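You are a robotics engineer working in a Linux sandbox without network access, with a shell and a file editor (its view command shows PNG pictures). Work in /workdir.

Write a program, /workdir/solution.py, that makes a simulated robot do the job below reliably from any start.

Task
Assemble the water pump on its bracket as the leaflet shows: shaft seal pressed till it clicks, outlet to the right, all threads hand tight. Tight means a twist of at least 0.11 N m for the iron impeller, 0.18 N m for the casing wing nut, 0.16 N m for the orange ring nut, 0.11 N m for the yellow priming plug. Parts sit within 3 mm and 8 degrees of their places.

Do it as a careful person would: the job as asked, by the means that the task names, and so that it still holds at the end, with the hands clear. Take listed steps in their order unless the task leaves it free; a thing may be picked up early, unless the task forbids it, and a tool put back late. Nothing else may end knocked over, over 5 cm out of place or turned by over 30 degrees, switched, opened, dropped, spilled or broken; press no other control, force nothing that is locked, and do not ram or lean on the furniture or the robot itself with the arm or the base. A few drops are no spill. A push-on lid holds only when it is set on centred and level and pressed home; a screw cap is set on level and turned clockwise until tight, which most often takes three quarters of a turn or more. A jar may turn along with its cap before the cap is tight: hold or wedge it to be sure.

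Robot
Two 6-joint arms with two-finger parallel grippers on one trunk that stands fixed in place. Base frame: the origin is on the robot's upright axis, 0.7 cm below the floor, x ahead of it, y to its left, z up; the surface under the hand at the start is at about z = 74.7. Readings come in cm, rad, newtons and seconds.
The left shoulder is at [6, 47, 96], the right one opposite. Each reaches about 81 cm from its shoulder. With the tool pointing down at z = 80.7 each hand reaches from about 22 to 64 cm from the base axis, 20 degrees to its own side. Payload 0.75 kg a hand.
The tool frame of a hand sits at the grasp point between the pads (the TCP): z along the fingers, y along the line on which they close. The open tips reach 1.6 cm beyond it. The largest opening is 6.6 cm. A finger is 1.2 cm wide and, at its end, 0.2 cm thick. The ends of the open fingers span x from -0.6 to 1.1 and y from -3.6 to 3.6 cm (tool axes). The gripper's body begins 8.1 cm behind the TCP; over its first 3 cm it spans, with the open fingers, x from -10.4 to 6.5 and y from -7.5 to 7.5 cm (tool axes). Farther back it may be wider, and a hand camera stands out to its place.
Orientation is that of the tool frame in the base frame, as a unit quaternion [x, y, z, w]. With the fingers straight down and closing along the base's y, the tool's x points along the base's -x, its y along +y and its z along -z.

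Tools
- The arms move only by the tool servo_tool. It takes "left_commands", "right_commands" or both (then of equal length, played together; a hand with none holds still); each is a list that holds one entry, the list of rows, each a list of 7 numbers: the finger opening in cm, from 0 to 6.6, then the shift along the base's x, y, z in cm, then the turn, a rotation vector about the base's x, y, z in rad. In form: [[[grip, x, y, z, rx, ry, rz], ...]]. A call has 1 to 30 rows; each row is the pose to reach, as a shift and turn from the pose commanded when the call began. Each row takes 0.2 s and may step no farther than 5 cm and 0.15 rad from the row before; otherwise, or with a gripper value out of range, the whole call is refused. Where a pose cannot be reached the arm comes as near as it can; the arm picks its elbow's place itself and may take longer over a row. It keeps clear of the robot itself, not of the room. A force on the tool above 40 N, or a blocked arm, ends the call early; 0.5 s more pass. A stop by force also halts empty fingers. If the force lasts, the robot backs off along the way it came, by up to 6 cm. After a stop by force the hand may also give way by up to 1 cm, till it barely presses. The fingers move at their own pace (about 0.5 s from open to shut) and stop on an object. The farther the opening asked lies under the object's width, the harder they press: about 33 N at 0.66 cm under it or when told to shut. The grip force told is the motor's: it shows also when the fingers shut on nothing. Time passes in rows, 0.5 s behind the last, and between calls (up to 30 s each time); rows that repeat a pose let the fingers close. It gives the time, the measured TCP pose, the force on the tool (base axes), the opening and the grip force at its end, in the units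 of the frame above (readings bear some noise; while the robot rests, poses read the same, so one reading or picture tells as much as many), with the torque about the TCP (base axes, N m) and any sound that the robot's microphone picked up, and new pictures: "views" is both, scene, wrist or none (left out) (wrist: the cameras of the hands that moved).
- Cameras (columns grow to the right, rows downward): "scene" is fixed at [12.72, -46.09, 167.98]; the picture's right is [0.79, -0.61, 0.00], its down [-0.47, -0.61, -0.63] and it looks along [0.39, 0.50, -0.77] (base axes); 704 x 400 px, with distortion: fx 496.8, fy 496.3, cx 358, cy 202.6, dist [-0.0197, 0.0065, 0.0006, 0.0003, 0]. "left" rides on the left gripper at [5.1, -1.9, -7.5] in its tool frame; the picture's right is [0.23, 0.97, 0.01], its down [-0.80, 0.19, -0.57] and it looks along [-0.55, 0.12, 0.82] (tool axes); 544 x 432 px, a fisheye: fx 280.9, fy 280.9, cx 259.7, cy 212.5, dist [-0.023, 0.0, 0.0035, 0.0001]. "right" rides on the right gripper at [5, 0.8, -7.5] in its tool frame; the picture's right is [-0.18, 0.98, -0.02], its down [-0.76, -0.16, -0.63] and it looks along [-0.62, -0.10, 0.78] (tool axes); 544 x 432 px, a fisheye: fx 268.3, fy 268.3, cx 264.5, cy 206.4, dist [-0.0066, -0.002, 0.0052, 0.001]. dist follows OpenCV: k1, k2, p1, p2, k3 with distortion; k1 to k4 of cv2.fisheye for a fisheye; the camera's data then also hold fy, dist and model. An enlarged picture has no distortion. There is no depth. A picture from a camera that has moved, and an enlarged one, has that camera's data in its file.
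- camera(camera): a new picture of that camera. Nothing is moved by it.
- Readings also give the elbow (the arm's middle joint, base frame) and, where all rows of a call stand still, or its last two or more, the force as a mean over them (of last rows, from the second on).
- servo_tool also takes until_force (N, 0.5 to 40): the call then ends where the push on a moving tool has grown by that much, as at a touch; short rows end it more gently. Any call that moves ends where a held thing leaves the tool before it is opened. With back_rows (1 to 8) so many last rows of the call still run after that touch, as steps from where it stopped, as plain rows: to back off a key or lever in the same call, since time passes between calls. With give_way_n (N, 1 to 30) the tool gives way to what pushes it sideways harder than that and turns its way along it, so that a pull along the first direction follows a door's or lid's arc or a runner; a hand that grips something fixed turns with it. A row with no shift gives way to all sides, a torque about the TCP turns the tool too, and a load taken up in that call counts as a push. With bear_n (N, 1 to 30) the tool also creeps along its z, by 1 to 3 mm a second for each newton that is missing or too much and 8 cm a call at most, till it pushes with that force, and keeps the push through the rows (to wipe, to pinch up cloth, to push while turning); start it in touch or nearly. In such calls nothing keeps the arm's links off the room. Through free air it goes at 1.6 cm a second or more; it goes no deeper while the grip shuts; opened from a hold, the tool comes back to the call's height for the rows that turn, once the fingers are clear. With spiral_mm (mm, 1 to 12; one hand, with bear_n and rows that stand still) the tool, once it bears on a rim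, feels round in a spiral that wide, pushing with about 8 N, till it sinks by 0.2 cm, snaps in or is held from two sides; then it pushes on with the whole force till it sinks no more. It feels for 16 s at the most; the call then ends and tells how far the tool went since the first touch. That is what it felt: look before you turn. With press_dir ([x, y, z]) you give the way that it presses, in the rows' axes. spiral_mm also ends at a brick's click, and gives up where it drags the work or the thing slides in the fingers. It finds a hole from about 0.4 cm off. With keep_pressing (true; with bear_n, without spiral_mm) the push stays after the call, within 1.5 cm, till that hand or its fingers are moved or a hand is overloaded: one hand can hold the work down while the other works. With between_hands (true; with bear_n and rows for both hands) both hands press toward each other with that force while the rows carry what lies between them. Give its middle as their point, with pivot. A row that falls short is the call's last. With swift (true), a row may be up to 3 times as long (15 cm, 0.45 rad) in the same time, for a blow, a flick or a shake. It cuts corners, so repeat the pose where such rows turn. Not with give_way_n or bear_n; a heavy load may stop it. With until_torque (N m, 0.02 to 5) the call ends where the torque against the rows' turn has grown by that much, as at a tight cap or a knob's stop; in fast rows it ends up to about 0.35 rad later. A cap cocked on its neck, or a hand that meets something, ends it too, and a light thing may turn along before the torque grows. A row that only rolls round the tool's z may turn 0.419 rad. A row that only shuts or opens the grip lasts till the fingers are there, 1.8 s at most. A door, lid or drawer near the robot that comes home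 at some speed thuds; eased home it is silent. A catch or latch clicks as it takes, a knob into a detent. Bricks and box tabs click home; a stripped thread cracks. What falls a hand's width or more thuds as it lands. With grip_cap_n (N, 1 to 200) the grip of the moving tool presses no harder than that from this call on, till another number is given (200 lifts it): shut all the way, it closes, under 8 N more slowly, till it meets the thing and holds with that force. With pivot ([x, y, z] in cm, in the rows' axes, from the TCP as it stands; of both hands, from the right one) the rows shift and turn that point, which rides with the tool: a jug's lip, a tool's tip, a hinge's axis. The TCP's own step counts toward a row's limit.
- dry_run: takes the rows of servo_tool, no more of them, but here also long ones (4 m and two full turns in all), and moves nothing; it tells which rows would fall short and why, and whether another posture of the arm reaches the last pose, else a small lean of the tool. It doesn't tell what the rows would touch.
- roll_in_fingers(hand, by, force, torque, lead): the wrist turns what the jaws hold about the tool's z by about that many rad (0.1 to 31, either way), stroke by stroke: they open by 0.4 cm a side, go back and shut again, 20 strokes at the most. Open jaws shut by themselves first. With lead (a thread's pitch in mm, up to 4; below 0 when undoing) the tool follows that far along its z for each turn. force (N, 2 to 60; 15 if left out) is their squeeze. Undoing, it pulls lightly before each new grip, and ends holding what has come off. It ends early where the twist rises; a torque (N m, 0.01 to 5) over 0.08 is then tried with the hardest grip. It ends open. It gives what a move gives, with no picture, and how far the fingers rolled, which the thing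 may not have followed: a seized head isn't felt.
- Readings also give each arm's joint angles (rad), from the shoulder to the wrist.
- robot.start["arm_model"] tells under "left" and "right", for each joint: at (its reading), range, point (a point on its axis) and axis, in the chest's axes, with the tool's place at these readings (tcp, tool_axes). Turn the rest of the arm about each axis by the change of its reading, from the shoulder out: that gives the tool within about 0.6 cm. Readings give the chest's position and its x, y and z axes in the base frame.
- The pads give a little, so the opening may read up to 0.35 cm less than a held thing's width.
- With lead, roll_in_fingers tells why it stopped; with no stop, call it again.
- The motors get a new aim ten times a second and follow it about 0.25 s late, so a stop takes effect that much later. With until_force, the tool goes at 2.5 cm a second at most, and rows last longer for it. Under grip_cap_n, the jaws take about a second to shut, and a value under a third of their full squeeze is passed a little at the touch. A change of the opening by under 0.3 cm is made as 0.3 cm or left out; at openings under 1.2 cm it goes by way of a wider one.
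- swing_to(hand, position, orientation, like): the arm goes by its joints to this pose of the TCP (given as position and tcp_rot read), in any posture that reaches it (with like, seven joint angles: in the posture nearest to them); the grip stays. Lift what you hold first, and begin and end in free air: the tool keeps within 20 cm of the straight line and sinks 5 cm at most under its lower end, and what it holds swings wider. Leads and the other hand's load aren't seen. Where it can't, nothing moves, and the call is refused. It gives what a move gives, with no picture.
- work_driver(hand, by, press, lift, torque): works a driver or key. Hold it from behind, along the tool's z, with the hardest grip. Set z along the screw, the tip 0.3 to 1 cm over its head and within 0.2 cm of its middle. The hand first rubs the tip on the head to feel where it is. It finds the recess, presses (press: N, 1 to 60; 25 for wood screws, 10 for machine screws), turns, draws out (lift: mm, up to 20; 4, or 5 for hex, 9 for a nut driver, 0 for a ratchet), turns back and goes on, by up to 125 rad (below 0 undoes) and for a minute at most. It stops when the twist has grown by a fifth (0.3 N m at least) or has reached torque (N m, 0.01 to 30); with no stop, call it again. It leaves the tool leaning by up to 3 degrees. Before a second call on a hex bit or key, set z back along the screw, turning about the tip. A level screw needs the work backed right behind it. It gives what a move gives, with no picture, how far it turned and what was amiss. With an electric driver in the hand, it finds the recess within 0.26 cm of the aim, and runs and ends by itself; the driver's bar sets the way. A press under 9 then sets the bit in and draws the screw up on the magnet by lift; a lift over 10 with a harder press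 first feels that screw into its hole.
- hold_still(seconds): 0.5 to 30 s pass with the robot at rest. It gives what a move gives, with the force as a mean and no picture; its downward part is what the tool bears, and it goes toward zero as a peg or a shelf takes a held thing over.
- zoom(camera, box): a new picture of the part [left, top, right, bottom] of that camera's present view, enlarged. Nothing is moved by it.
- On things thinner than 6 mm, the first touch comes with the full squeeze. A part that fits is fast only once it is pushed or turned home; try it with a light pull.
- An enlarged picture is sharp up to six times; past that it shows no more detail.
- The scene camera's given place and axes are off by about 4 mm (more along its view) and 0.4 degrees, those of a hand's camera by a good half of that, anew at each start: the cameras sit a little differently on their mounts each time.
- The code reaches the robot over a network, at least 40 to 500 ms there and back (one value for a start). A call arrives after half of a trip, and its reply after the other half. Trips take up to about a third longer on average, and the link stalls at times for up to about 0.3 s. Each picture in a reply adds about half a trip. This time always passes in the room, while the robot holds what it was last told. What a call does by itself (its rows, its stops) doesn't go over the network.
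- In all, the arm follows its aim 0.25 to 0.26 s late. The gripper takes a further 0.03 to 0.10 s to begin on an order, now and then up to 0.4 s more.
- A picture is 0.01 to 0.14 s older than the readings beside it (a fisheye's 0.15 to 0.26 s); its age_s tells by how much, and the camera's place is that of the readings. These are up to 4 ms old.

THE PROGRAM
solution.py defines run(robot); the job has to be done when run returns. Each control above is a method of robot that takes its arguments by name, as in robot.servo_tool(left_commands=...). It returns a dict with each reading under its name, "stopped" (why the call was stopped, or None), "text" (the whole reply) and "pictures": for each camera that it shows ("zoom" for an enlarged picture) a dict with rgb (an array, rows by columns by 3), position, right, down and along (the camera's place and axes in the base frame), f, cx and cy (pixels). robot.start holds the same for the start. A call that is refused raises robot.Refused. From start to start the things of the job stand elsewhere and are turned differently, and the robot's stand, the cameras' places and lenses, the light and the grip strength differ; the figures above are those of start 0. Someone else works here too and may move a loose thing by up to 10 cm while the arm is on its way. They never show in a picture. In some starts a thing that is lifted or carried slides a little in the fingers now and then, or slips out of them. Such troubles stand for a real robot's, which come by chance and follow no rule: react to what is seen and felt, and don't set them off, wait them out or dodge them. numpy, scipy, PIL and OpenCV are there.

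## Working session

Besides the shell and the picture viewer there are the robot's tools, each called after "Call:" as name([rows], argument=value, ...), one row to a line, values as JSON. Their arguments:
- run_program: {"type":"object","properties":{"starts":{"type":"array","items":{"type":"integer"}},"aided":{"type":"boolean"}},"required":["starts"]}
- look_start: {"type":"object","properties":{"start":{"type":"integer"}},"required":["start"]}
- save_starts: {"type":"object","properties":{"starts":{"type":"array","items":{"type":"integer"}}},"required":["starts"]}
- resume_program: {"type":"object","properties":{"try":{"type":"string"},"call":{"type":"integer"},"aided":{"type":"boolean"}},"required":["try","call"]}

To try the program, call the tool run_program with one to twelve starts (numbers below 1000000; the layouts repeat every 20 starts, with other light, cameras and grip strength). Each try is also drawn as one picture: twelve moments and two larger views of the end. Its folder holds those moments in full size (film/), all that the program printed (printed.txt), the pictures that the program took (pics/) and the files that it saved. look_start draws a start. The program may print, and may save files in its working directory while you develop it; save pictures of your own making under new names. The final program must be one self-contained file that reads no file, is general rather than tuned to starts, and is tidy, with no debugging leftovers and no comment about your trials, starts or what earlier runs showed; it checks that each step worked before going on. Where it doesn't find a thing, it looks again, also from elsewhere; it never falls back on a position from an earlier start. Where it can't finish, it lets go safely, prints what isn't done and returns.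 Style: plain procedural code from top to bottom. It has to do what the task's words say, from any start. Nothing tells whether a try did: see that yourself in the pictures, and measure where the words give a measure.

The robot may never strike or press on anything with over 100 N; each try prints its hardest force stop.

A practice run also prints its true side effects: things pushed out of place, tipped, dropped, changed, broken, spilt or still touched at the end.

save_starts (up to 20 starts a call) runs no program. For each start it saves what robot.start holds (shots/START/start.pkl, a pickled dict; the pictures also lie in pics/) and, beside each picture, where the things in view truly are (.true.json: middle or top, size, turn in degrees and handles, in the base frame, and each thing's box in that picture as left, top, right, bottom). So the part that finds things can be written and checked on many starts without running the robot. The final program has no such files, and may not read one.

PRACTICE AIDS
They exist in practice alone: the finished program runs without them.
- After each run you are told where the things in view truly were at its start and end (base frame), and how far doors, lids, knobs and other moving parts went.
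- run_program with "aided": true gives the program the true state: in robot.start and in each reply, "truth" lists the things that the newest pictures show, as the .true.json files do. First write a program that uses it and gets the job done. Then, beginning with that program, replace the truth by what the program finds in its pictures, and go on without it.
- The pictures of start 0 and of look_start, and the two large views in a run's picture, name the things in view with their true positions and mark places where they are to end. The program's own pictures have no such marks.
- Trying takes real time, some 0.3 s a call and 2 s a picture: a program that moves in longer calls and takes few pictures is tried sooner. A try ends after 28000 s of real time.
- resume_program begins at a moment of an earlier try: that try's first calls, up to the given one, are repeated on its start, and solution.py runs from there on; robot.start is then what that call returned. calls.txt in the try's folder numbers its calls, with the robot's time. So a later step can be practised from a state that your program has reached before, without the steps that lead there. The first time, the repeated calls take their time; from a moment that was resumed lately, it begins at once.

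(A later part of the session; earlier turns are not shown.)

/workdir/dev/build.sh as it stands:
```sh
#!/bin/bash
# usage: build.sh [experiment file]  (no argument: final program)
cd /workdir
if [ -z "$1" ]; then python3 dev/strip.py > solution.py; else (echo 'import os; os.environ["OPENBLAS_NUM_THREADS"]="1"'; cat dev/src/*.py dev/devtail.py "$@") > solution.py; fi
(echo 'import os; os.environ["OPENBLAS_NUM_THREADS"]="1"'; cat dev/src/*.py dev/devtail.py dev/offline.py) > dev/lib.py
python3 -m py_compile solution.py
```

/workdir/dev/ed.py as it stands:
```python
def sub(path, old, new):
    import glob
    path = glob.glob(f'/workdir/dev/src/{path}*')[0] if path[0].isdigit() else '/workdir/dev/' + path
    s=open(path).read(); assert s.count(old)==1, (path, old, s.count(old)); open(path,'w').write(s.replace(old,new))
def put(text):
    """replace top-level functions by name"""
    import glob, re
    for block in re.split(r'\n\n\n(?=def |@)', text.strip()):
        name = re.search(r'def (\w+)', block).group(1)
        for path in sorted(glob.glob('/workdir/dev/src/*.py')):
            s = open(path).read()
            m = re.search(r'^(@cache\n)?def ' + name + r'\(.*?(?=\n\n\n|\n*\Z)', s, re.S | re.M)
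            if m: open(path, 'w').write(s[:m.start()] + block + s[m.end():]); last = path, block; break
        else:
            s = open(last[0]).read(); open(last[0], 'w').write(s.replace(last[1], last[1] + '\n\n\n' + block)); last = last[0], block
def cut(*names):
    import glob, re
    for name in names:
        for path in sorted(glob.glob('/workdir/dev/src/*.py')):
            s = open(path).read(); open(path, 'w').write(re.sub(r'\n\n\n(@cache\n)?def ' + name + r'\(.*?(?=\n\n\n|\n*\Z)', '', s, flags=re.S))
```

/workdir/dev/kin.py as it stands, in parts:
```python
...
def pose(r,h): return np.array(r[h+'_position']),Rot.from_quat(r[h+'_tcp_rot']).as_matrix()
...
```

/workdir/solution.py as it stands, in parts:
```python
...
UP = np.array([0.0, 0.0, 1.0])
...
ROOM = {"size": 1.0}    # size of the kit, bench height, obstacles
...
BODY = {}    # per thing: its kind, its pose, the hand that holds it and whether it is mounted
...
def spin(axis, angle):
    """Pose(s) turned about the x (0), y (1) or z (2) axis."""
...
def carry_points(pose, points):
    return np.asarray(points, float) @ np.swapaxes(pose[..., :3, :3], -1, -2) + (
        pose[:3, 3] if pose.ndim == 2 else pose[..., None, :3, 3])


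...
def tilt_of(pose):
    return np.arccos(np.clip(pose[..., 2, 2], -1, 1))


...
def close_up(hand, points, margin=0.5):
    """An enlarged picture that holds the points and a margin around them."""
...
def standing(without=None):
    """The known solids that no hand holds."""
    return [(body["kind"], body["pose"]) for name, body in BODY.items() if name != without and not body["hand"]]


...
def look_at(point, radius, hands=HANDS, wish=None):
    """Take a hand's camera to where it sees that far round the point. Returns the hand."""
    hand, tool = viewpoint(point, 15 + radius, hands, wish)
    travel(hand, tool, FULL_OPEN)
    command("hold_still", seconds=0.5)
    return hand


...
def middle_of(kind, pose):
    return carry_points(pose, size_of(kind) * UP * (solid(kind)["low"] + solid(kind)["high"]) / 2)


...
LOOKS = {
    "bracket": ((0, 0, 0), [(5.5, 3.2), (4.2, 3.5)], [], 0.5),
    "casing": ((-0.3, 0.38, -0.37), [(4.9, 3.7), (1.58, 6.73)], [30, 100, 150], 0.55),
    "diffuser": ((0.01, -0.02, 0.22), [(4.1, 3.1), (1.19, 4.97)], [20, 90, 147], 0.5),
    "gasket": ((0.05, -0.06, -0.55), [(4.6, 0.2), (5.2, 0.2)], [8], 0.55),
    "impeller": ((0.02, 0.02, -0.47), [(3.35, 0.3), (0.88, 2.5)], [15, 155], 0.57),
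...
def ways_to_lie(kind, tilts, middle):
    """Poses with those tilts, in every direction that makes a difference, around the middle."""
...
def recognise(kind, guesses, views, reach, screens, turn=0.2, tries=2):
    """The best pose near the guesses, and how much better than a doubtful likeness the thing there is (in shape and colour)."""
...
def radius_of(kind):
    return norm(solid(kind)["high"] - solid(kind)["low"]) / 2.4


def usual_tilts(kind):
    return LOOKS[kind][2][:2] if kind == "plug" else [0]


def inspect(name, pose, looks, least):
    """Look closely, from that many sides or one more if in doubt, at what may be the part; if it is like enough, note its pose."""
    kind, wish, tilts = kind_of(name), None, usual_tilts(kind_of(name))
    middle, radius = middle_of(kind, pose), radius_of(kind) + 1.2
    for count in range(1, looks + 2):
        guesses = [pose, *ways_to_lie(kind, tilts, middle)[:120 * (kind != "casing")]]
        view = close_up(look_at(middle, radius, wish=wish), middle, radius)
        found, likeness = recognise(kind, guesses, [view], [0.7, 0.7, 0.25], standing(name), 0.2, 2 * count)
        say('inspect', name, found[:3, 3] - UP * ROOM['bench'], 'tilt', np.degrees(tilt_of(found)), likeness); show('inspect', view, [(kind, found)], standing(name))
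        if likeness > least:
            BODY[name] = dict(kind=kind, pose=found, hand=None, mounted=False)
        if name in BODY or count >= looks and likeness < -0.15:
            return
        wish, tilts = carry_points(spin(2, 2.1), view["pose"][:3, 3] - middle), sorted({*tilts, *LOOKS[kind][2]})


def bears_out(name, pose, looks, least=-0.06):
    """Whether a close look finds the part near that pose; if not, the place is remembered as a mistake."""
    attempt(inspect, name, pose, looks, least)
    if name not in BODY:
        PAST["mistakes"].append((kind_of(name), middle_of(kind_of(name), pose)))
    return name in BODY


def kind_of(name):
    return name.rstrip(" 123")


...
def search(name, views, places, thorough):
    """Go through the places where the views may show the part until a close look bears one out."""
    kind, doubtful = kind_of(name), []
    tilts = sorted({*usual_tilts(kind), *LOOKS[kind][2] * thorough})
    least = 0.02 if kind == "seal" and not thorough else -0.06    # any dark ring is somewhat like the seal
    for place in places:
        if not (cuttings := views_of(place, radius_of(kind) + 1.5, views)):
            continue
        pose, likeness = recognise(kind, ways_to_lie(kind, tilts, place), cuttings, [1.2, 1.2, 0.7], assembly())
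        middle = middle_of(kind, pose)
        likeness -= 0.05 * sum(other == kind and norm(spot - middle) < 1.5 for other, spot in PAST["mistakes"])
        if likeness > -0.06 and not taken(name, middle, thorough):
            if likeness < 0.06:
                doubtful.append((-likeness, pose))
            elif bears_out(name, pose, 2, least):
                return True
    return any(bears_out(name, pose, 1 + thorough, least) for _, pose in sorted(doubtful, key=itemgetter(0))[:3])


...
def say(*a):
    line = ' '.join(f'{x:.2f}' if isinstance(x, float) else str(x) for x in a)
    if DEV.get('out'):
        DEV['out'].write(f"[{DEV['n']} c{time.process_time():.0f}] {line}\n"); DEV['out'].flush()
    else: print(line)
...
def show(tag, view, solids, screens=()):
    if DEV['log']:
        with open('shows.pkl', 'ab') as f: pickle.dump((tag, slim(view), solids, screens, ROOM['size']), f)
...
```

```bash
cd /workdir/dev; python3 - <<'E'
from ed import *
put('''
def inspect(name, pose, looks, least):
    """Look closely, from up to that many sides, at what may be the part; if it has the least likeness, note its pose."""
    kind, wish, tilts = kind_of(name), None, usual_tilts(kind_of(name))
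    middle, radius = middle_of(kind, pose), radius_of(kind) + 1.2
    for count in range(looks):
        guesses = [pose, *ways_to_lie(kind, tilts, middle)[:120 * (kind != "casing")]]
        view = close_up(look_at(middle, radius, wish=wish), middle, radius)
        found, likeness = recognise(kind, guesses, [view], [0.7, 0.7, 0.25], standing(name), tries=2 + 2 * count)
        say('inspect', name, found[:3, 3] - UP * ROOM['bench'], 'tilt', np.degrees(tilt_of(found)), likeness); show('inspect', view, [(kind, found)], standing(name))
        if likeness > least:
            BODY[name] = dict(kind=kind, pose=found, hand=None, mounted=False)
            return
        wish, tilts = carry_points(spin(2, 2.1), view["pose"][:3, 3] - middle), sorted({*tilts, *LOOKS[kind][2]})
''')
sub('38','''    least = 0.02 if kind == "seal" and not thorough else -0.06    # any dark ring is somewhat like the seal
''','''    least = 0.02 if kind == "seal" and not thorough else -0.06    # any dark ring is somewhat like the seal
    looks = 2 if kind == "seal" or thorough else 1
''')
sub('38','any(bears_out(name, pose, 1 + thorough, least) for','any(bears_out(name, pose, looks, least) for')
sub('38','if it has the least likeness, note its pose','if it is like enough, note its pose')
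E
./build.sh; rm -rf src_046; cp -r src src_046; cp ../solution.py final_046.py; wc ../solution.py; awk 'length>132' ../solution.py | wc -l; grep -n 'truth\|open(\|pickle\|DEV\|import os' ../solution.py; sed -n '/^def shed_ring/,/^def clicked/p;/^def inspect/,/^def kind_of/p;/^def search(/,/^def taken/p' ../solution.py; df -h /workdir | tail -1; free -m | head -2
```

```text
  2220  14719 116076 ../solution.py
0
def inspect(name, pose, looks, least):
    """Look closely, from up to that many sides, at what may be the part; if it is like enough, note its pose."""
    kind, wish, tilts = kind_of(name), None, usual_tilts(kind_of(name))
    middle, radius = middle_of(kind, pose), radius_of(kind) + 1.2
    for count in range(looks):
        guesses = [pose, *ways_to_lie(kind, tilts, middle)[:120 * (kind != "casing")]]
        view = close_up(look_at(middle, radius, wish=wish), middle, radius)
        found, likeness = recognise(kind, guesses, [view], [0.7, 0.7, 0.25], standing(name), tries=2 + 2 * count)
        if likeness > least:
            BODY[name] = dict(kind=kind, pose=found, hand=None, mounted=False)
            return
        wish, tilts = carry_points(spin(2, 2.1), view["pose"][:3, 3] - middle), sorted({*tilts, *LOOKS[kind][2]})


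def bears_out(name, pose, looks, least=-0.06):
    """Whether a close look finds the part near that pose; if not, the place is remembered as a mistake."""
    attempt(inspect, name, pose, looks, least)
    if name not in BODY:
        PAST["mistakes"].append((kind_of(name), middle_of(kind_of(name), pose)))
    return name in BODY


def kind_of(name):
def search(name, views, places, thorough):
    """Go through the places where the views may show the part until a close look bears one out."""
    kind, doubtful = kind_of(name), []
    tilts = sorted({*usual_tilts(kind), *LOOKS[kind][2] * thorough})
    least = 0.02 if kind == "seal" and not thorough else -0.06    # any dark ring is somewhat like the seal
    looks = 2 if kind == "seal" or thorough else 1
    for place in places:
        if not (cuttings := views_of(place, radius_of(kind) + 1.5, views)):
            continue
        pose, likeness = recognise(kind, ways_to_lie(kind, tilts, place), cuttings, [1.2, 1.2, 0.7], assembly())
        middle = middle_of(kind, pose)
        likeness -= 0.05 * sum(other == kind and norm(spot - middle) < 1.5 for other, spot in PAST["mistakes"])
        if likeness > -0.06 and not taken(name, middle, thorough):
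            if likeness < 0.06:
                doubtful.append((-likeness, pose))
            elif bears_out(name, pose, 2, least):
                return True
    return any(bears_out(name, pose, looks, least) for _, pose in sorted(doubtful, key=itemgetter(0))[:3])


def taken(name, place, thorough):
def shed_ring(hand, seat):
    """Let the soft neck ring fall; while it clings to the finger inside it, catch it on the neck and draw the finger out."""
    body, tool = load_of(hand), tool_pose(hand)
    tip = carry_points(tool, TIP)
    dipped = frame(0.2 * np.cross(UP, unit((seat[:3, 3] - tip) * [1, 1, 0])), tip) @ frame(shift=-tip) @ tool
    let_go(hand)
    opening = gap_of(hand)
    for above in (0.15, 0.05, -0.05, -0.15):
        rise(hand, 2.5)
        pose = tool_pose(hand) @ body["held"]
        view = close_up(hand, skin_of("neck ring", pose), 1.0)
        found, likeness = recognise("neck ring", pose, [view], [0.6, 0.6, 0.3], assembly(), 0.1)
        if likeness < -0.27:
            return
        goal = shifted(dipped, (pose - found)[:3, 3] * [1, 1, 0] + above * UP)
        swing(hand, shifted(goal, 1.4 * UP), pace=1.0)
        sink(hand, goal, 0.25)
        squeeze(hand, 2.6)
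        squeeze(hand, opening)


def clicked():
/dev/vda        252G   24G   59G  29% /
               total        used        free      shared  buff/cache   available
Mem:            3984         461        3336          13         483        3523
undefined set() unused set()
```

Call:
run_program(starts=[460,462,464,465,467,469,470,472,474,478])

```text
start 460: the program ran to its end; ended at 3731 s after 2233 calls; force stops 0; side effects: none; picture: runs/046_start460/film.png
truly, at the start (base frame, cm): brass shim middle [49.9, -13.3, 76.5], turned -85.0 degrees; cream diffuser middle [32.5, 10.5, 77.1], turned -14.0 degrees; red neck ring middle [24.2, 22.1, 75.0]; large casing gasket middle [59.7, -16.6, 76.6], turned -84.0 degrees; blue pump casing middle [57.8, 22.4, 78.0], turned -81.0 degrees; check valve middle [66.8, -36.0, 75.8], turned 68.0 degrees; grey hose tail middle [55.2, 40.3, 76.9], turned -66.0 degrees; green plug washer middle [46.4, -20.4, 75.8], turned -61.0 degrees; shaft seal middle [61.8, -25.5, 76.2], turned 6.0 degrees; iron impeller middle [42.5, 22.3, 76.0], turned -14.0 degrees; casing wing nut middle [36.0, -6.1, 75.4], turned 39.0 degrees; casing wing nut middle [38.0, -1.1, 75.4], turned 82.0 degrees; casing wing nut middle [37.4, -15.1, 75.4], turned 139.0 degrees; orange ring nut middle [39.5, 36.5, 75.7], turned 112.0 degrees; yellow priming plug middle [73.9, -21.5, 75.8], turned -130.0 degrees; dowel sleeve middle [41.2, -54.9, 75.5], turned -58.0 degrees
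truly, at the end (base frame, cm): cream diffuser middle [48.5, 2.0, 80.4], turned -112.0 degrees; large casing gasket middle [48.5, 1.9, 78.0], turned -22.0 degrees; blue pump casing middle [48.7, 0.7, 81.5], turned -82.0 degrees; check valve middle [48.5, 1.9, 85.2], turned 151.0 degrees; grey hose tail middle [48.5, 2.0, 87.3], turned -58.0 degrees; green plug washer middle [49.4, -4.3, 82.6], turned -25.0 degrees; iron impeller middle [48.5, 2.0, 80.5], turned -33.0 degrees; casing wing nut middle [47.7, 7.6, 83.2], turned 20.0 degrees; casing wing nut middle [44.1, -1.5, 83.2], turned 49.0 degrees; casing wing nut middle [53.8, -0.1, 83.2], turned -105.0 degrees; orange ring nut middle [48.5, 1.9, 84.8], turned -128.0 degrees; yellow priming plug middle [49.4, -4.2, 83.1], turned -16.0 degrees; rubber grommet middle [39.0, 59.5, 76.5], turned -108.0 degrees; dowel sleeve middle [41.2, -54.9, 75.5], turned -58.0 degrees; rubber grommet middle [29.1, 63.6, 76.5], turned -96.0 degrees; rubber intake sleeve middle [45.5, -41.7, 76.1], turned -30.0 degrees
Setback at 805 s: the gasket has slipped out
The pump is assembled.

start 462: the program ran to its end; ended at 4209 s after 2390 calls; force stops 0; side effects: none; picture: runs/046_start462/film.png
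truly, at the start (base frame, cm): brass shim middle [49.1, -24.9, 75.4], turned -90.0 degrees; cream diffuser middle [37.1, -5.7, 76.0], turned -147.0 degrees; red neck ring middle [45.8, 14.6, 73.8]; large casing gasket middle [58.7, -28.6, 75.5], turned -96.0 degrees; blue pump casing middle [62.1, 6.1, 76.9], turned -91.0 degrees; check valve middle [34.2, -24.5, 74.6], turned 8.0 degrees; grey hose tail middle [50.2, 4.8, 75.7], turned 58.0 degrees; green plug washer middle [43.5, -27.4, 74.6], turned -59.0 degrees; shaft seal middle [72.3, -38.9, 74.1], turned 171.0 degrees; iron impeller middle [67.4, 19.2, 74.8], turned -81.0 degrees; casing wing nut middle [37.1, 5.8, 74.3], turned -21.0 degrees; casing wing nut middle [29.6, -40.9, 74.3], turned -7.0 degrees; casing wing nut middle [43.7, -15.8, 74.4], turned 75.0 degrees; orange ring nut middle [45.6, 37.0, 74.6], turned 34.0 degrees; yellow priming plug middle [63.9, -18.3, 74.6], turned 150.0 degrees; yellow tee spanner middle [47.4, -47.7, 78.7], turned -6.0 degrees
truly, at the end (base frame, cm): brass shim middle [51.3, -8.4, 78.0], turned -84.0 degrees; cream diffuser middle [51.3, -8.4, 79.3], turned -93.0 degrees; red neck ring middle [51.3, -8.4, 80.3]; large casing gasket middle [51.3, -8.4, 76.9], turned -147.0 degrees; blue pump casing middle [51.1, -9.6, 80.4], turned -96.0 degrees; check valve middle [51.3, -8.4, 84.2], turned 137.0 degrees; grey hose tail middle [51.3, -8.4, 86.2], turned 38.0 degrees; green plug washer middle [50.6, -14.7, 81.5], turned -154.0 degrees; iron impeller middle [51.3, -8.4, 79.5], turned 178.0 degrees; casing wing nut middle [51.8, -2.7, 82.1], turned 122.0 degrees; casing wing nut middle [46.0, -10.8, 82.1], turned -169.0 degrees; casing wing nut middle [55.9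, -11.7, 82.1], turned 164.0 degrees; orange ring nut middle [51.2, -8.4, 83.8], turned 64.0 degrees; yellow priming plug middle [50.6, -14.7, 82.0], turned 139.0 degrees; yellow tee spanner middle [47.4, -47.7, 78.7], turned -6.0 degrees; rubber intake sleeve middle [39.8, -47.3, 74.9], turned -66.0 degrees
Setback at 486 s: the seal is not where it was
The pump is assembled.

start 464: the program ran to its end; ended at 3158 s after 1973 calls; force stops 0; side effects: none; picture: runs/046_start464/film.png
truly, at the start (base frame, cm): brass shim middle [45.4, -22.2, 74.6], turned -91.0 degrees; cream diffuser middle [38.5, 9.4, 76.1], turned 92.0 degrees; red neck ring middle [29.5, 33.2, 73.8]; large casing gasket middle [59.0, -24.9, 75.5], turned -88.0 degrees; blue pump casing middle [60.7, 12.1, 77.0], turned -91.0 degrees; check valve middle [64.0, -12.0, 74.6], turned 92.0 degrees; grey hose tail middle [29.8, 15.8, 75.8], turned -16.0 degrees; green plug washer middle [44.7, -29.7, 74.6], turned -103.0 degrees; shaft seal middle [62.6, -41.1, 74.1], turned -105.0 degrees; iron impeller middle [70.9, 34.8, 74.8], turned 4.0 degrees; casing wing nut middle [56.6, -37.0, 74.3], turned 128.0 degrees; casing wing nut middle [38.9, -5.3, 74.3], turned -138.0 degrees; casing wing nut middle [29.1, -39.2, 74.3], turned -23.0 degrees; orange ring nut middle [46.2, 28.6, 74.6], turned 178.0 degrees; yellow priming plug middle [43.9, -9.0, 75.2], turned -19.0 degrees; yellow tee spanner middle [50.8, -44.7, 79.0], turned 0.0 degrees
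truly, at the end (base frame, cm): brass shim middle [51.0, -5.2, 78.2], turned -17.0 degrees; cream diffuser middle [51.0, -5.2, 79.4], turned 109.0 degrees; large casing gasket middle [51.0, -5.2, 77.0], turned -135.0 degrees; blue pump casing middle [51.0, -6.5, 80.6], turned -91.0 degrees; check valve middle [51.0, -5.3, 84.5], turned 105.0 degrees; grey hose tail middle [51.0, -5.3, 86.7], turned -33.0 degrees; green plug washer middle [50.9, -11.7, 81.7], turned -86.0 degrees; shaft seal middle [51.0, -5.2, 77.5], turned -45.0 degrees; iron impeller middle [51.0, -5.2, 79.6], turned 8.0 degrees; casing wing nut middle [45.8, -8.1, 82.4], turned 10.0 degrees; casing wing nut middle [51.0, 0.7, 82.4], turned 104.0 degrees; casing wing nut middle [56.1, -8.2, 82.4], turned 173.0 degrees; orange ring nut middle [51.0, -5.2, 84.1], turned -62.0 degrees; yellow priming plug middle [50.9, -11.8, 82.3], turned 111.0 degrees; yellow tee spanner middle [50.8, -44.7, 79.0], turned 0.0 degrees; rubber intake sleeve middle [37.1, -55.7, 74.8], turned -112.0 degrees
Setback at 1999 s: the wing nut 3 is not where it was
The pump is assembled.

start 465: the program ran to its end; ended at 3066 s after 1869 calls; force stops 1, the hardest at 40 N; side effects: none; picture: runs/046_start465/film.png
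truly, at the start (base frame, cm): brass shim middle [51.7, -24.3, 74.2], turned -88.0 degrees; cream diffuser middle [33.6, 28.3, 75.6], turned 178.0 degrees; red neck ring middle [63.8, -12.7, 73.5]; large casing gasket middle [60.0, -26.7, 75.1], turned -84.0 degrees; blue pump casing middle [45.9, 5.1, 76.5], turned -42.0 degrees; check valve middle [37.2, -11.4, 74.3], turned -145.0 degrees; grey hose tail middle [43.9, 20.4, 75.3], turned 86.0 degrees; green plug washer middle [48.5, -33.9, 74.2], turned -98.0 degrees; shaft seal middle [68.7, -41.8, 73.8], turned -81.0 degrees; iron impeller middle [60.8, 27.9, 74.5], turned -176.0 degrees; casing wing nut middle [29.8, -13.1, 73.9], turned -50.0 degrees; casing wing nut middle [68.9, -29.7, 73.9], turned 66.0 degrees; casing wing nut middle [46.2, -26.0, 74.9], turned 15.0 degrees; orange ring nut middle [36.9, -3.5, 74.2], turned 85.0 degrees; yellow priming plug middle [58.8, -17.0, 74.3], turned 77.0 degrees; dowel sleeve middle [43.6, -68.3, 74.0], turned -60.0 degrees
truly, at the end (base frame, cm): cream diffuser middle [48.8, -8.3, 78.8], turned -15.0 degrees; large casing gasket middle [48.8, -8.3, 76.5], turned -154.0 degrees; blue pump casing middle [48.9, -9.5, 79.9], turned -84.0 degrees; check valve middle [48.8, -8.4, 83.6], turned -107.0 degrees; grey hose tail middle [48.8, -8.4, 85.5], turned -10.0 degrees; green plug washer middle [49.4, -14.4, 80.9], turned -75.0 degrees; shaft seal middle [48.8, -8.3, 76.9], turned -45.0 degrees; iron impeller middle [48.8, -8.3, 78.9], turned -111.0 degrees; casing wing nut middle [48.2, -2.7, 81.5], turned 141.0 degrees; casing wing nut middle [53.9, -10.5, 81.6], turned -38.0 degrees; casing wing nut middle [44.3, -11.6, 81.6], turned -17.0 degrees;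 orange ring nut middle [48.8, -8.3, 83.2], turned -132.0 degrees; yellow priming plug middle [49.4, -14.4, 81.4], turned -93.0 degrees; rubber grommet middle [34.8, 49.3, 74.9], turned -115.0 degrees; rubber grommet middle [37.7, 52.3, 75.0], turned -82.0 degrees; rubber grommet middle [33.9, 57.2, 74.9], turned -97.0 degrees
Setback at 889 s: the diffuser is not where it was
The pump is assembled.

start 467: the program ran to its end; ended at 3379 s after 2138 calls; force stops 1, the hardest at 40 N; side effects: none; picture: runs/046_start467/film.png
truly, at the start (base frame, cm): brass shim middle [41.5, -14.4, 74.4], turned -95.0 degrees; cream diffuser middle [43.5, 19.5, 75.7], turned 90.0 degrees; red neck ring middle [52.0, 33.5, 73.6]; large casing gasket middle [54.4, -21.2, 75.2], turned -99.0 degrees; blue pump casing middle [57.0, 14.5, 76.6], turned -87.0 degrees; check valve middle [26.0, -9.0, 74.4], turned -6.0 degrees; grey hose tail middle [36.5, 33.0, 75.5], turned -32.0 degrees; green plug washer middle [44.4, -25.8, 74.4], turned -90.0 degrees; shaft seal middle [55.6, -36.9, 73.9], turned 159.0 degrees; iron impeller middle [59.8, 27.4, 74.6], turned -135.0 degrees; casing wing nut middle [36.4, -7.3, 74.1], turned -103.0 degrees; casing wing nut middle [31.0, -27.2, 74.1], turned 109.0 degrees; casing wing nut middle [31.8, 0.2, 74.1], turned 139.0 degrees; orange ring nut middle [27.7, 8.1, 74.4], turned -166.0 degrees; yellow priming plug middle [42.2, -4.6, 75.0], turned -175.0 degrees; yellow tee spanner middle [42.3, -39.6, 78.5], turned -9.0 degrees
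truly, at the end (base frame, cm): brass shim middle [48.2, -0.6, 77.7], turned -141.0 degrees; cream diffuser middle [48.2, -0.5, 78.9], turned -9.0 degrees; red neck ring middle [48.1, -0.5, 79.9]; large casing gasket middle [48.2, -0.6, 76.6], turned -45.0 degrees; blue pump casing middle [48.0, -1.7, 80.0], turned -99.0 degrees; grey hose tail middle [48.2, -0.5, 85.6], turned 14.0 degrees; green plug washer middle [47.2, -6.6, 81.1], turned -81.0 degrees; shaft seal middle [48.2, -0.5, 77.1], turned -132.0 degrees; iron impeller middle [48.2, -0.5, 79.1], turned -39.0 degrees; casing wing nut middle [52.6, -4.0, 81.7], turned -137.0 degrees; casing wing nut middle [43.1, -2.6, 81.7], turned -95.0 degrees; casing wing nut middle [49.1, 5.0, 81.6], turned 62.0 degrees; orange ring nut middle [48.2, -0.6, 83.3], turned 169.0 degrees; yellow priming plug middle [47.2, -6.6, 81.6], turned -72.0 degrees; yellow tee spanner middle [42.3, -39.6, 78.5], turned -9.0 degrees; dowel sleeve middle [31.1, -45.7, 74.1], turned -139.0 degrees
The pump is assembled.

start 469: the program ran to its end; ended at 4509 s after 2644 calls; force stops 0; side effects: none; picture: runs/046_start469/film.png
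truly, at the start (base frame, cm): brass shim middle [43.5, -20.6, 75.5], turned -92.0 degrees; cream diffuser middle [62.1, -8.6, 76.9], turned -178.0 degrees; red neck ring middle [50.0, -15.0, 74.7]; large casing gasket middle [55.6, -25.0, 76.3], turned -102.0 degrees; blue pump casing middle [65.0, 15.5, 77.7], turned -99.0 degrees; check valve middle [33.4, 1.2, 75.5], turned 122.0 degrees; grey hose tail middle [70.5, 31.6, 76.6], turned -30.0 degrees; green plug washer middle [47.2, -27.7, 75.5], turned -114.0 degrees; shaft seal middle [68.1, -33.7, 75.0], turned -151.0 degrees; iron impeller middle [50.1, 27.8, 75.7], turned 131.0 degrees; casing wing nut middle [48.1, 3.2, 75.7], turned 166.0 degrees; casing wing nut middle [40.4, -16.8, 76.1], turned -136.0 degrees; casing wing nut middle [39.1, -35.4, 75.2], turned 13.0 degrees; orange ring nut middle [30.6, 17.4, 75.5], turned 32.0 degrees; yellow priming plug middle [40.4, -25.9, 76.4], turned -45.0 degrees; yellow tee spanner middle [44.9, -43.2, 79.7], turned -9.0 degrees
truly, at the end (base frame, cm): brass shim middle [50.7, -4.2, 78.8], turned -41.0 degrees; cream diffuser middle [50.8, -4.2, 80.0], turned -156.0 degrees; red neck ring middle [50.8, -4.3, 81.0]; large casing gasket middle [50.8, -4.2, 77.7], turned -147.0 degrees; blue pump casing middle [50.6, -5.4, 81.1], turned -99.0 degrees; check valve middle [50.8, -4.1, 84.8], turned 128.0 degrees; grey hose tail middle [50.7, -4.1, 86.8], turned -105.0 degrees; green plug washer middle [49.8, -10.2, 82.2], turned -125.0 degrees; shaft seal middle [50.7, -4.2, 78.2], turned -130.0 degrees; iron impeller middle [50.7, -4.2, 80.2], turned 6.0 degrees; casing wing nut middle [55.1, -7.7, 82.8], turned 45.0 degrees; casing wing nut middle [51.6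, 1.4, 82.8], turned 64.0 degrees; casing wing nut middle [45.5, -6.2, 82.8], turned 102.0 degrees; orange ring nut middle [50.8, -4.2, 84.4], turned -119.0 degrees; yellow priming plug middle [49.8, -10.3, 82.7], turned -102.0 degrees; yellow tee spanner middle [44.9, -43.2, 79.7], turned -9.0 degrees
Setback at 909 s: the gasket does not come up
Setback at 989 s: the gasket does not come up
Setback at 1066 s: the left arm has not got to its goal: out of reach
Setback at 1109 s: the left arm has not got to its goal: out of reach
Setback at 1297 s: the gasket does not sit in its place
Setback at 1326 s: the left arm has not got to its goal: out of reach
Setback at 1482 s: the gasket does not sit in its place
Setback at 1626 s: the gasket does not sit in its place
Setback at 1786 s: the gasket does not sit in its place
Setback at 3622 s: the washer is not where it was
The pump is assembled.

start 470: the program ran to its end; ended at 4223 s after 2570 calls; force stops 3, the hardest at 40 N; side effects: none; picture: runs/046_start470/film.png
truly, at the start (base frame, cm): brass shim middle [47.3, -22.2, 74.6], turned -110.0 degrees; cream diffuser middle [36.8, 6.5, 76.0], turned 136.0 degrees; red neck ring middle [34.6, 40.6, 73.8]; large casing gasket middle [59.3, -25.5, 75.4], turned -95.0 degrees; blue pump casing middle [57.3, 9.4, 76.8], turned -118.0 degrees; check valve middle [59.9, -43.8, 74.6], turned -44.0 degrees; grey hose tail middle [56.1, 42.0, 75.7], turned 59.0 degrees; green plug washer middle [46.2, -26.4, 74.6], turned -107.0 degrees; shaft seal middle [75.1, -38.0, 74.1], turned -33.0 degrees; iron impeller middle [31.4, 21.4, 74.8], turned 78.0 degrees; casing wing nut middle [64.8, -12.8, 74.3], turned -68.0 degrees; casing wing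 nut middle [41.0, -14.4, 74.3], turned -125.0 degrees; casing wing nut middle [36.2, -14.6, 74.3], turned 65.0 degrees; orange ring nut middle [49.9, 34.0, 74.6], turned -35.0 degrees; yellow priming plug middle [55.8, -14.4, 74.6], turned 3.0 degrees; yellow tee spanner middle [51.4, -45.3, 78.9], turned -1.0 degrees
truly, at the end (base frame, cm): cream diffuser middle [52.0, -5.8, 79.1], turned 119.0 degrees; large casing gasket middle [52.1, -5.8, 76.9], turned -48.0 degrees; blue pump casing middle [52.0, -7.0, 80.3], turned -91.0 degrees; grey hose tail middle [51.9, -5.8, 86.0], turned 88.0 degrees; green plug washer middle [51.9, -11.9, 81.3], turned -24.0 degrees; iron impeller middle [52.0, -5.8, 79.3], turned 4.0 degrees; casing wing nut middle [47.2, -8.5, 81.9], turned 168.0 degrees; casing wing nut middle [52.1, -0.2, 81.9], turned -28.0 degrees; casing wing nut middle [56.9, -8.7, 81.9], turned 154.0 degrees; orange ring nut middle [52.0, -5.8, 83.6], turned 69.0 degrees; yellow priming plug middle [51.9, -12.0, 81.8], turned -143.0 degrees; rubber intake sleeve middle [35.9, -53.1, 74.9], turned -122.0 degrees; yellow tee spanner middle [51.4, -45.3, 78.9], turned -1.0 degrees; dowel sleeve middle [39.0, -56.3, 74.3], turned -113.0 degrees; finned cylinder head middle [46.7, -55.1, 74.8], turned -92.0 degrees; dowel sleeve middle [43.4, -65.1, 74.3], turned -67.0 degrees
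Setback at 376 s: the seal is not where it was
Setback at 1006 s: the gasket has slipped out
Setback at 2706 s: the right arm has not got to its goal: out of reach
Setback at 3442 s: the washer has shifted
The pump is assembled.

start 472: the program ran to its end; ended at 3480 s after 2228 calls; force stops 2, the hardest at 40 N; side effects: none; picture: runs/046_start472/film.png
truly, at the start (base frame, cm): brass shim middle [43.5, -19.7, 75.0], turned -87.0 degrees; cream diffuser middle [29.8, 17.4, 76.4], turned -74.0 degrees; red neck ring middle [35.0, 34.3, 74.2]; large casing gasket middle [59.4, -19.9, 75.8], turned -87.0 degrees; blue pump casing middle [55.9, 14.0, 77.2], turned -20.0 degrees; check valve middle [63.3, -31.4, 75.1], turned 34.0 degrees; grey hose tail middle [36.6, 8.1, 76.1], turned 170.0 degrees; green plug washer middle [47.7, -18.8, 75.0], turned -84.0 degrees; shaft seal middle [74.6, -26.1, 74.5], turned -27.0 degrees; iron impeller middle [71.7, 32.9, 75.2], turned 20.0 degrees; casing wing nut middle [46.8, -25.1, 75.6], turned -158.0 degrees; casing wing nut middle [34.0, -3.8, 74.7], turned 72.0 degrees; casing wing nut middle [56.9, -10.2, 74.7], turned 107.0 degrees; orange ring nut middle [33.5, 28.1, 75.0], turned 3.0 degrees; yellow priming plug middle [42.7, 2.2, 75.6], turned -106.0 degrees; yellow tee spanner middle [51.1, -40.4, 79.1], turned 3.0 degrees
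truly, at the end (base frame, cm): cream diffuser middle [49.3, -0.9, 79.6], turned -166.0 degrees; large casing gasket middle [49.3, -0.9, 77.3], turned -36.0 degrees; blue pump casing middle [49.4, -2.2, 80.7], turned -88.0 degrees; grey hose tail middle [49.3, -0.9, 86.4], turned 154.0 degrees; green plug washer middle [49.5, -7.1, 81.8], turned 161.0 degrees; casing wing nut middle [54.3, -3.5, 82.4], turned 53.0 degrees; casing wing nut middle [49.0, 4.7, 82.4], turned 45.0 degrees; casing wing nut middle [44.5, -4.0, 82.4], turned 13.0 degrees; orange ring nut middle [49.3, -0.9, 84.0], turned 33.0 degrees; yellow priming plug middle [49.6, -7.2, 82.3], turned -101.0 degrees; rubber grommet middle [37.6, 57.1, 75.8], turned -116.0 degrees; dowel sleeve middle [36.0, -55.6, 74.7], turned -33.0 degrees; rubber intake sleeve middle [41.5, -43.3, 75.2], turned -103.0 degrees; dowel sleeve middle [40.7, -48.9, 74.7], turned -134.0 degrees; yellow tee spanner middle [51.1, -40.4, 79.1], turned 3.0 degrees; rubber grommet middle [36.1, 65.1, 75.8], turned -91.0 degrees
Setback at 882 s: the diffuser does not come up
Setback at 2635 s: the fingers have missed the washer
Setback at 2657 s: the fingers have missed the washer
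Setback at 2686 s: the fingers have missed the washer
Setback at 2787 s: the plug does not come up
The pump is assembled.

start 474: the program ran to its end; ended at 4835 s after 2863 calls; force stops 0; side effects: none; picture: runs/046_start474/film.png
truly, at the start (base frame, cm): brass shim middle [41.6, -23.1, 75.8], turned -108.0 degrees; cream diffuser middle [37.1, -4.9, 77.3], turned 11.0 degrees; red neck ring middle [46.9, 38.9, 75.0]; large casing gasket middle [56.0, -28.4, 76.7], turned -104.0 degrees; blue pump casing middle [60.2, 9.2, 78.2], turned 82.0 degrees; check valve middle [28.6, -36.1, 75.9], turned 92.0 degrees; grey hose tail middle [54.5, 31.6, 77.0], turned 33.0 degrees; green plug washer middle [41.3, -27.5, 75.9], turned -93.0 degrees; shaft seal middle [54.2, -37.1, 76.3], turned -6.0 degrees; iron impeller middle [41.8, 21.2, 76.1], turned 67.0 degrees; casing wing nut middle [66.2, -10.6, 75.5], turned -177.0 degrees; casing wing nut middle [51.3, 5.1, 75.5], turned 44.0 degrees; casing wing nut middle [36.6, -24.8, 76.5], turned 120.0 degrees; orange ring nut middle [30.8, 3.8, 75.8], turned -156.0 degrees; yellow priming plug middle [45.8, -11.8, 76.5], turned 161.0 degrees; yellow tee spanner middle [42.4, -45.4, 80.5], turned -12.0 degrees
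truly, at the end (base frame, cm): large casing gasket middle [50.6, -6.8, 78.3], turned -160.0 degrees; blue pump casing middle [50.3, -8.0, 81.9], turned -102.0 degrees; check valve middle [50.6, -6.8, 85.8], turned 20.0 degrees; grey hose tail middle [50.7, -6.8, 87.9], turned 80.0 degrees; green plug washer middle [49.2, -13.2, 83.0], turned -169.0 degrees; casing wing nut middle [55.0, -10.7, 83.7], turned 35.0 degrees; casing wing nut middle [51.9, -0.9, 83.7], turned 16.0 degrees; casing wing nut middle [44.9, -8.6, 83.7], turned 51.0 degrees; orange ring nut middle [50.6, -6.7, 85.4], turned 4.0 degrees; yellow priming plug middle [49.2, -13.1, 83.5], turned 92.0 degrees; yellow tee spanner middle [42.4, -45.4, 80.5], turned -12.0 degrees; rubber intake sleeve middle [29.0, -52.8, 76.1], turned -117.0 degrees; dowel sleeve middle [24.6, -55.5, 75.6], turned -148.0 degrees; finned cylinder head middle [37.1, -58.4, 76.1], turned -92.0 degrees; dowel sleeve middle [25.7, -60.7, 75.6], turned -138.0 degrees; black cylinder barrel middle [52.1, -55.0, 78.3], turned -113.0 degrees
Setback at 458 s: the right arm has not got to its goal: stopped in row 6 (right hand): the held thing left the tool; the commanded pose is now the measured one
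Setback at 2337 s: the casing has turned in the fingers
Setback at 3482 s: no grip reaches the wing nut 3
The pump is assembled.

start 478: the program ran to its end; ended at 3191 s after 1862 calls; force stops 1, the hardest at 40 N; side effects: none; picture: runs/046_start478/film.png
truly, at the start (base frame, cm): brass shim middle [41.1, -22.7, 74.6], turned -121.0 degrees; cream diffuser middle [64.3, 6.4, 76.1], turned 162.0 degrees; red neck ring middle [60.9, -12.6, 73.9]; large casing gasket middle [55.3, -29.2, 75.5], turned -105.0 degrees; blue pump casing middle [51.5, 5.2, 77.0], turned -110.0 degrees; check valve middle [61.5, -48.8, 74.7], turned 129.0 degrees; grey hose tail middle [67.3, 25.9, 75.8], turned -172.0 degrees; green plug washer middle [44.7, -32.7, 74.7], turned -104.0 degrees; shaft seal middle [38.8, -37.5, 74.7], turned 64.0 degrees; iron impeller middle [38.6, 6.1, 74.9], turned -34.0 degrees; casing wing nut middle [35.7, -26.2, 75.3], turned 21.0 degrees; casing wing nut middle [34.8, -4.3, 74.4], turned 64.0 degrees; casing wing nut middle [33.7, -12.0, 74.4], turned 25.0 degrees; orange ring nut middle [43.1, 25.3, 74.6], turned 66.0 degrees; yellow priming plug middle [40.0, -8.5, 74.7], turned 128.0 degrees; yellow tee spanner middle [40.9, -47.0, 78.7], turned -13.0 degrees
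truly, at the end (base frame, cm): brass shim middle [49.9, -8.5, 78.1], turned -179.0 degrees; cream diffuser middle [49.8, -8.5, 79.4], turned 148.0 degrees; red neck ring middle [49.8, -8.4, 80.4]; large casing gasket middle [49.9, -8.5, 77.0], turned -88.0 degrees; blue pump casing middle [49.5, -9.7, 80.5], turned -104.0 degrees; check valve middle [49.8, -8.5, 84.3], turned -137.0 degrees; grey hose tail middle [49.9, -8.5, 86.4], turned -155.0 degrees; green plug washer middle [48.4, -14.7, 81.6], turned -81.0 degrees; shaft seal middle [49.9, -8.5, 77.5], turned -159.0 degrees; iron impeller middle [49.9, -8.5, 79.5], turned -32.0 degrees; casing wing nut middle [51.2, -2.9, 82.2], turned -57.0 degrees; casing wing nut middle [44.3, -10.2, 82.2], turned -177.0 degrees; casing wing nut middle [54.1, -12.4, 82.2], turned 179.0 degrees; orange ring nut middle [49.8, -8.5, 83.9], turned -178.0 degrees; yellow priming plug middle [48.3, -14.7, 82.1], turned 114.0 degrees; yellow tee spanner middle [40.9, -47.0, 78.7], turned -13.0 degrees
The pump is assembled.
```

```bash
cd /workdir; cmp solution.py dev/final_046.py && echo "same file"; ls runs/046_start460 runs/046_start460/film; ls runs/046_start460/pics | wc -l; head -5 runs/046_start460/calls.txt; grep -v 'servo_tool$\|zoom$\|camera$\|hold_still$' runs/046_start470/calls.txt | head -20; cat dev/t_tq2.py
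```

```text
same file
runs/046_start460:
calls.txt
film
film.png
pics
printed.txt
solution.py

runs/046_start460/film:
00_0s.png
01_83s.png
02_176s.png
03_387s.png
04_726s.png
05_999s.png
06_1231s.png
07_1693s.png
08_2317s.png
09_2854s.png
10_3339s.png
11_3731s.png
654
1 2.8 s servo_tool
2 6.1 s servo_tool
3 7.2 s hold_still
4 7.4 s camera
5 10.2 s servo_tool
import re,glob,sys
for run in sorted(glob.glob(f'/workdir/runs/{sys.argv[1]}_start*')):
    rows=[]; out=[]
    for l in open(run+'/out.txt'):
        if '] twist' in l: mz=float(l.split('Mz')[1].split()[0])
        if '] TORQUE' in l: w=l.split('TORQUE')[1].split(); rows.append((float(w[0]),float(w[3]),mz))
        if '] SEATED' in l and rows:
            out.append(l.split('SEATED')[1].split('[')[0].strip().replace('wing nut ','w')[:4]+f' n{len(rows)} h{rows[-1][1]*10:.1f} '+'/'.join(str(round(r[0]*100)) for r in rows[-3:])); rows=[]
    print(run[-3:],' | '.join(out))
```

View /workdir/runs/046_start478/film.png

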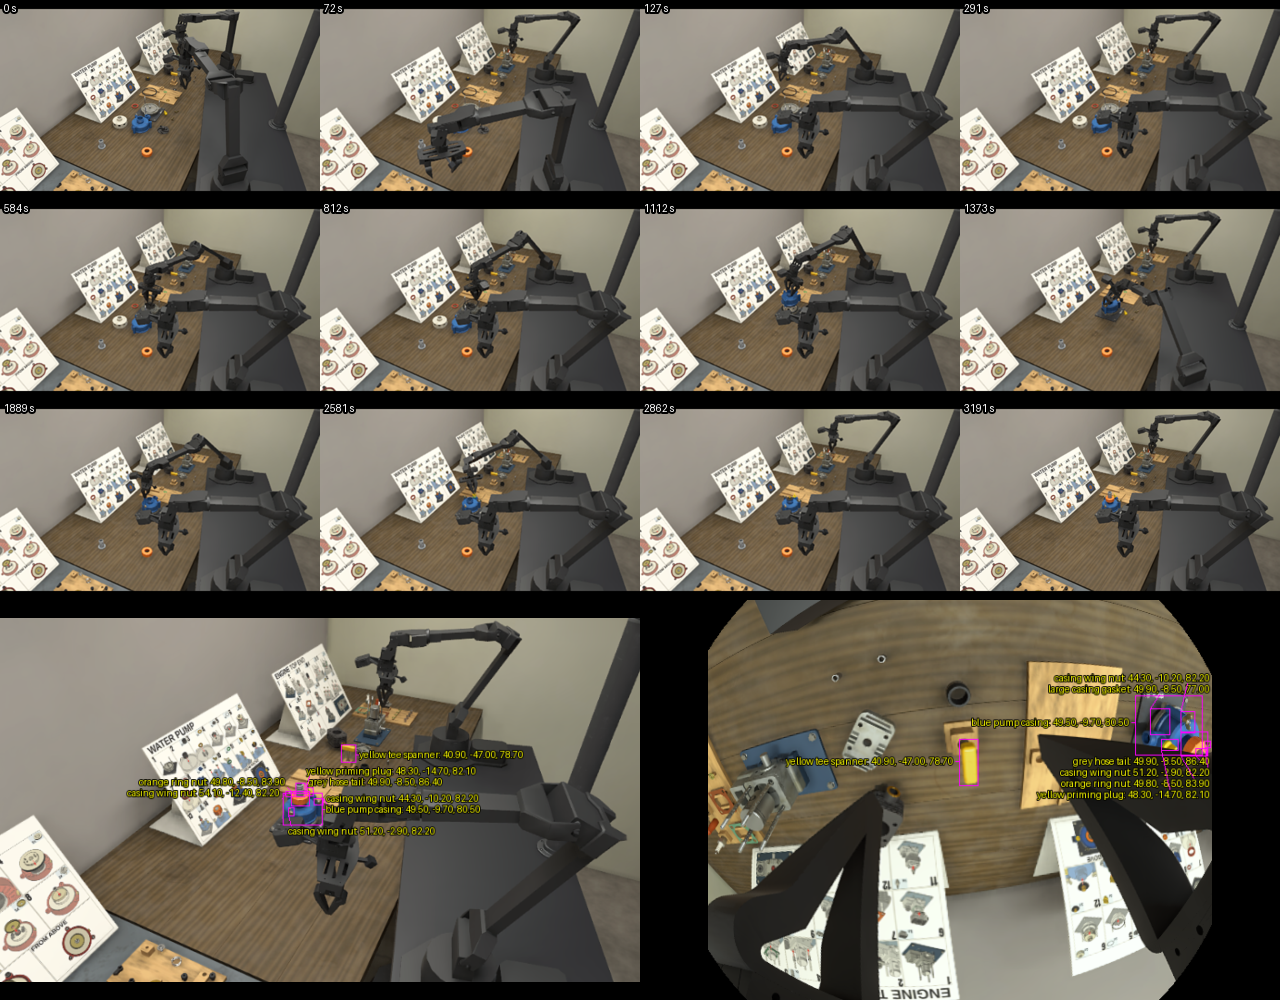

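```bash
cd /workdir/dev; cat > t_fin.py <<'E'
import cv2,glob,sys,numpy as np
def table(run):
    C=[l.split() for l in open(run+'/calls.txt')]; C=[(int(c[0]),float(c[1]),c[3]) for c in C if c and c[0].isdigit()]
    ns=[c[0] for c in C if c[2] in('zoom','camera')]
    fs=sorted(glob.glob(run+'/pics/*.png'),key=lambda p:int(p.split('/')[-1].split('_')[0]))
    return C,dict(zip(ns,fs[-len(ns):]))
def sheet(items,size,cols):
    ims=[]
    for f,t in items:
        im=cv2.resize(cv2.imread(f),(size,size),interpolation=cv2.INTER_AREA); cv2.putText(im,t,(2,11),0,.38,(0,0,0),3); cv2.putText(im,t,(2,11),0,.38,(0,255,255),1); ims.append(im)
    while len(ims)%cols: ims.append(ims[0]*0)
    cv2.imwrite('m.png',np.vstack([np.hstack(ims[i:i+cols]) for i in range(0,len(ims),cols)])); print(len(ims))
if __name__=='__main__':
    items=[]
    for r in sys.argv[3:]:
        run='/workdir/runs/'+r.split('=')[0].replace(':','_start'); C,P=table(run)
        if '=' in r:
            for w in r.split('=')[1].split(','):
                a,b=map(float,(w+'-'+w).split('-')[:2]); items+=[(P[n],f'{run[-3:]} {n} {t:.0f}s') for n,t,k in C if n in P and a<=t<=b+1]
        else:
            items+=[(P[n],f'{run[-3:]} {t:.0f}s') for (n,t,k),nx in zip(C,C[1:]) if k=='zoom' and n>200 and nx[1]-t>4.6]
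    sheet(items,int(sys.argv[1]),int(sys.argv[2]))
E
python3 t_fin.py 130 15 046:474 046:472
```

```text
195
```

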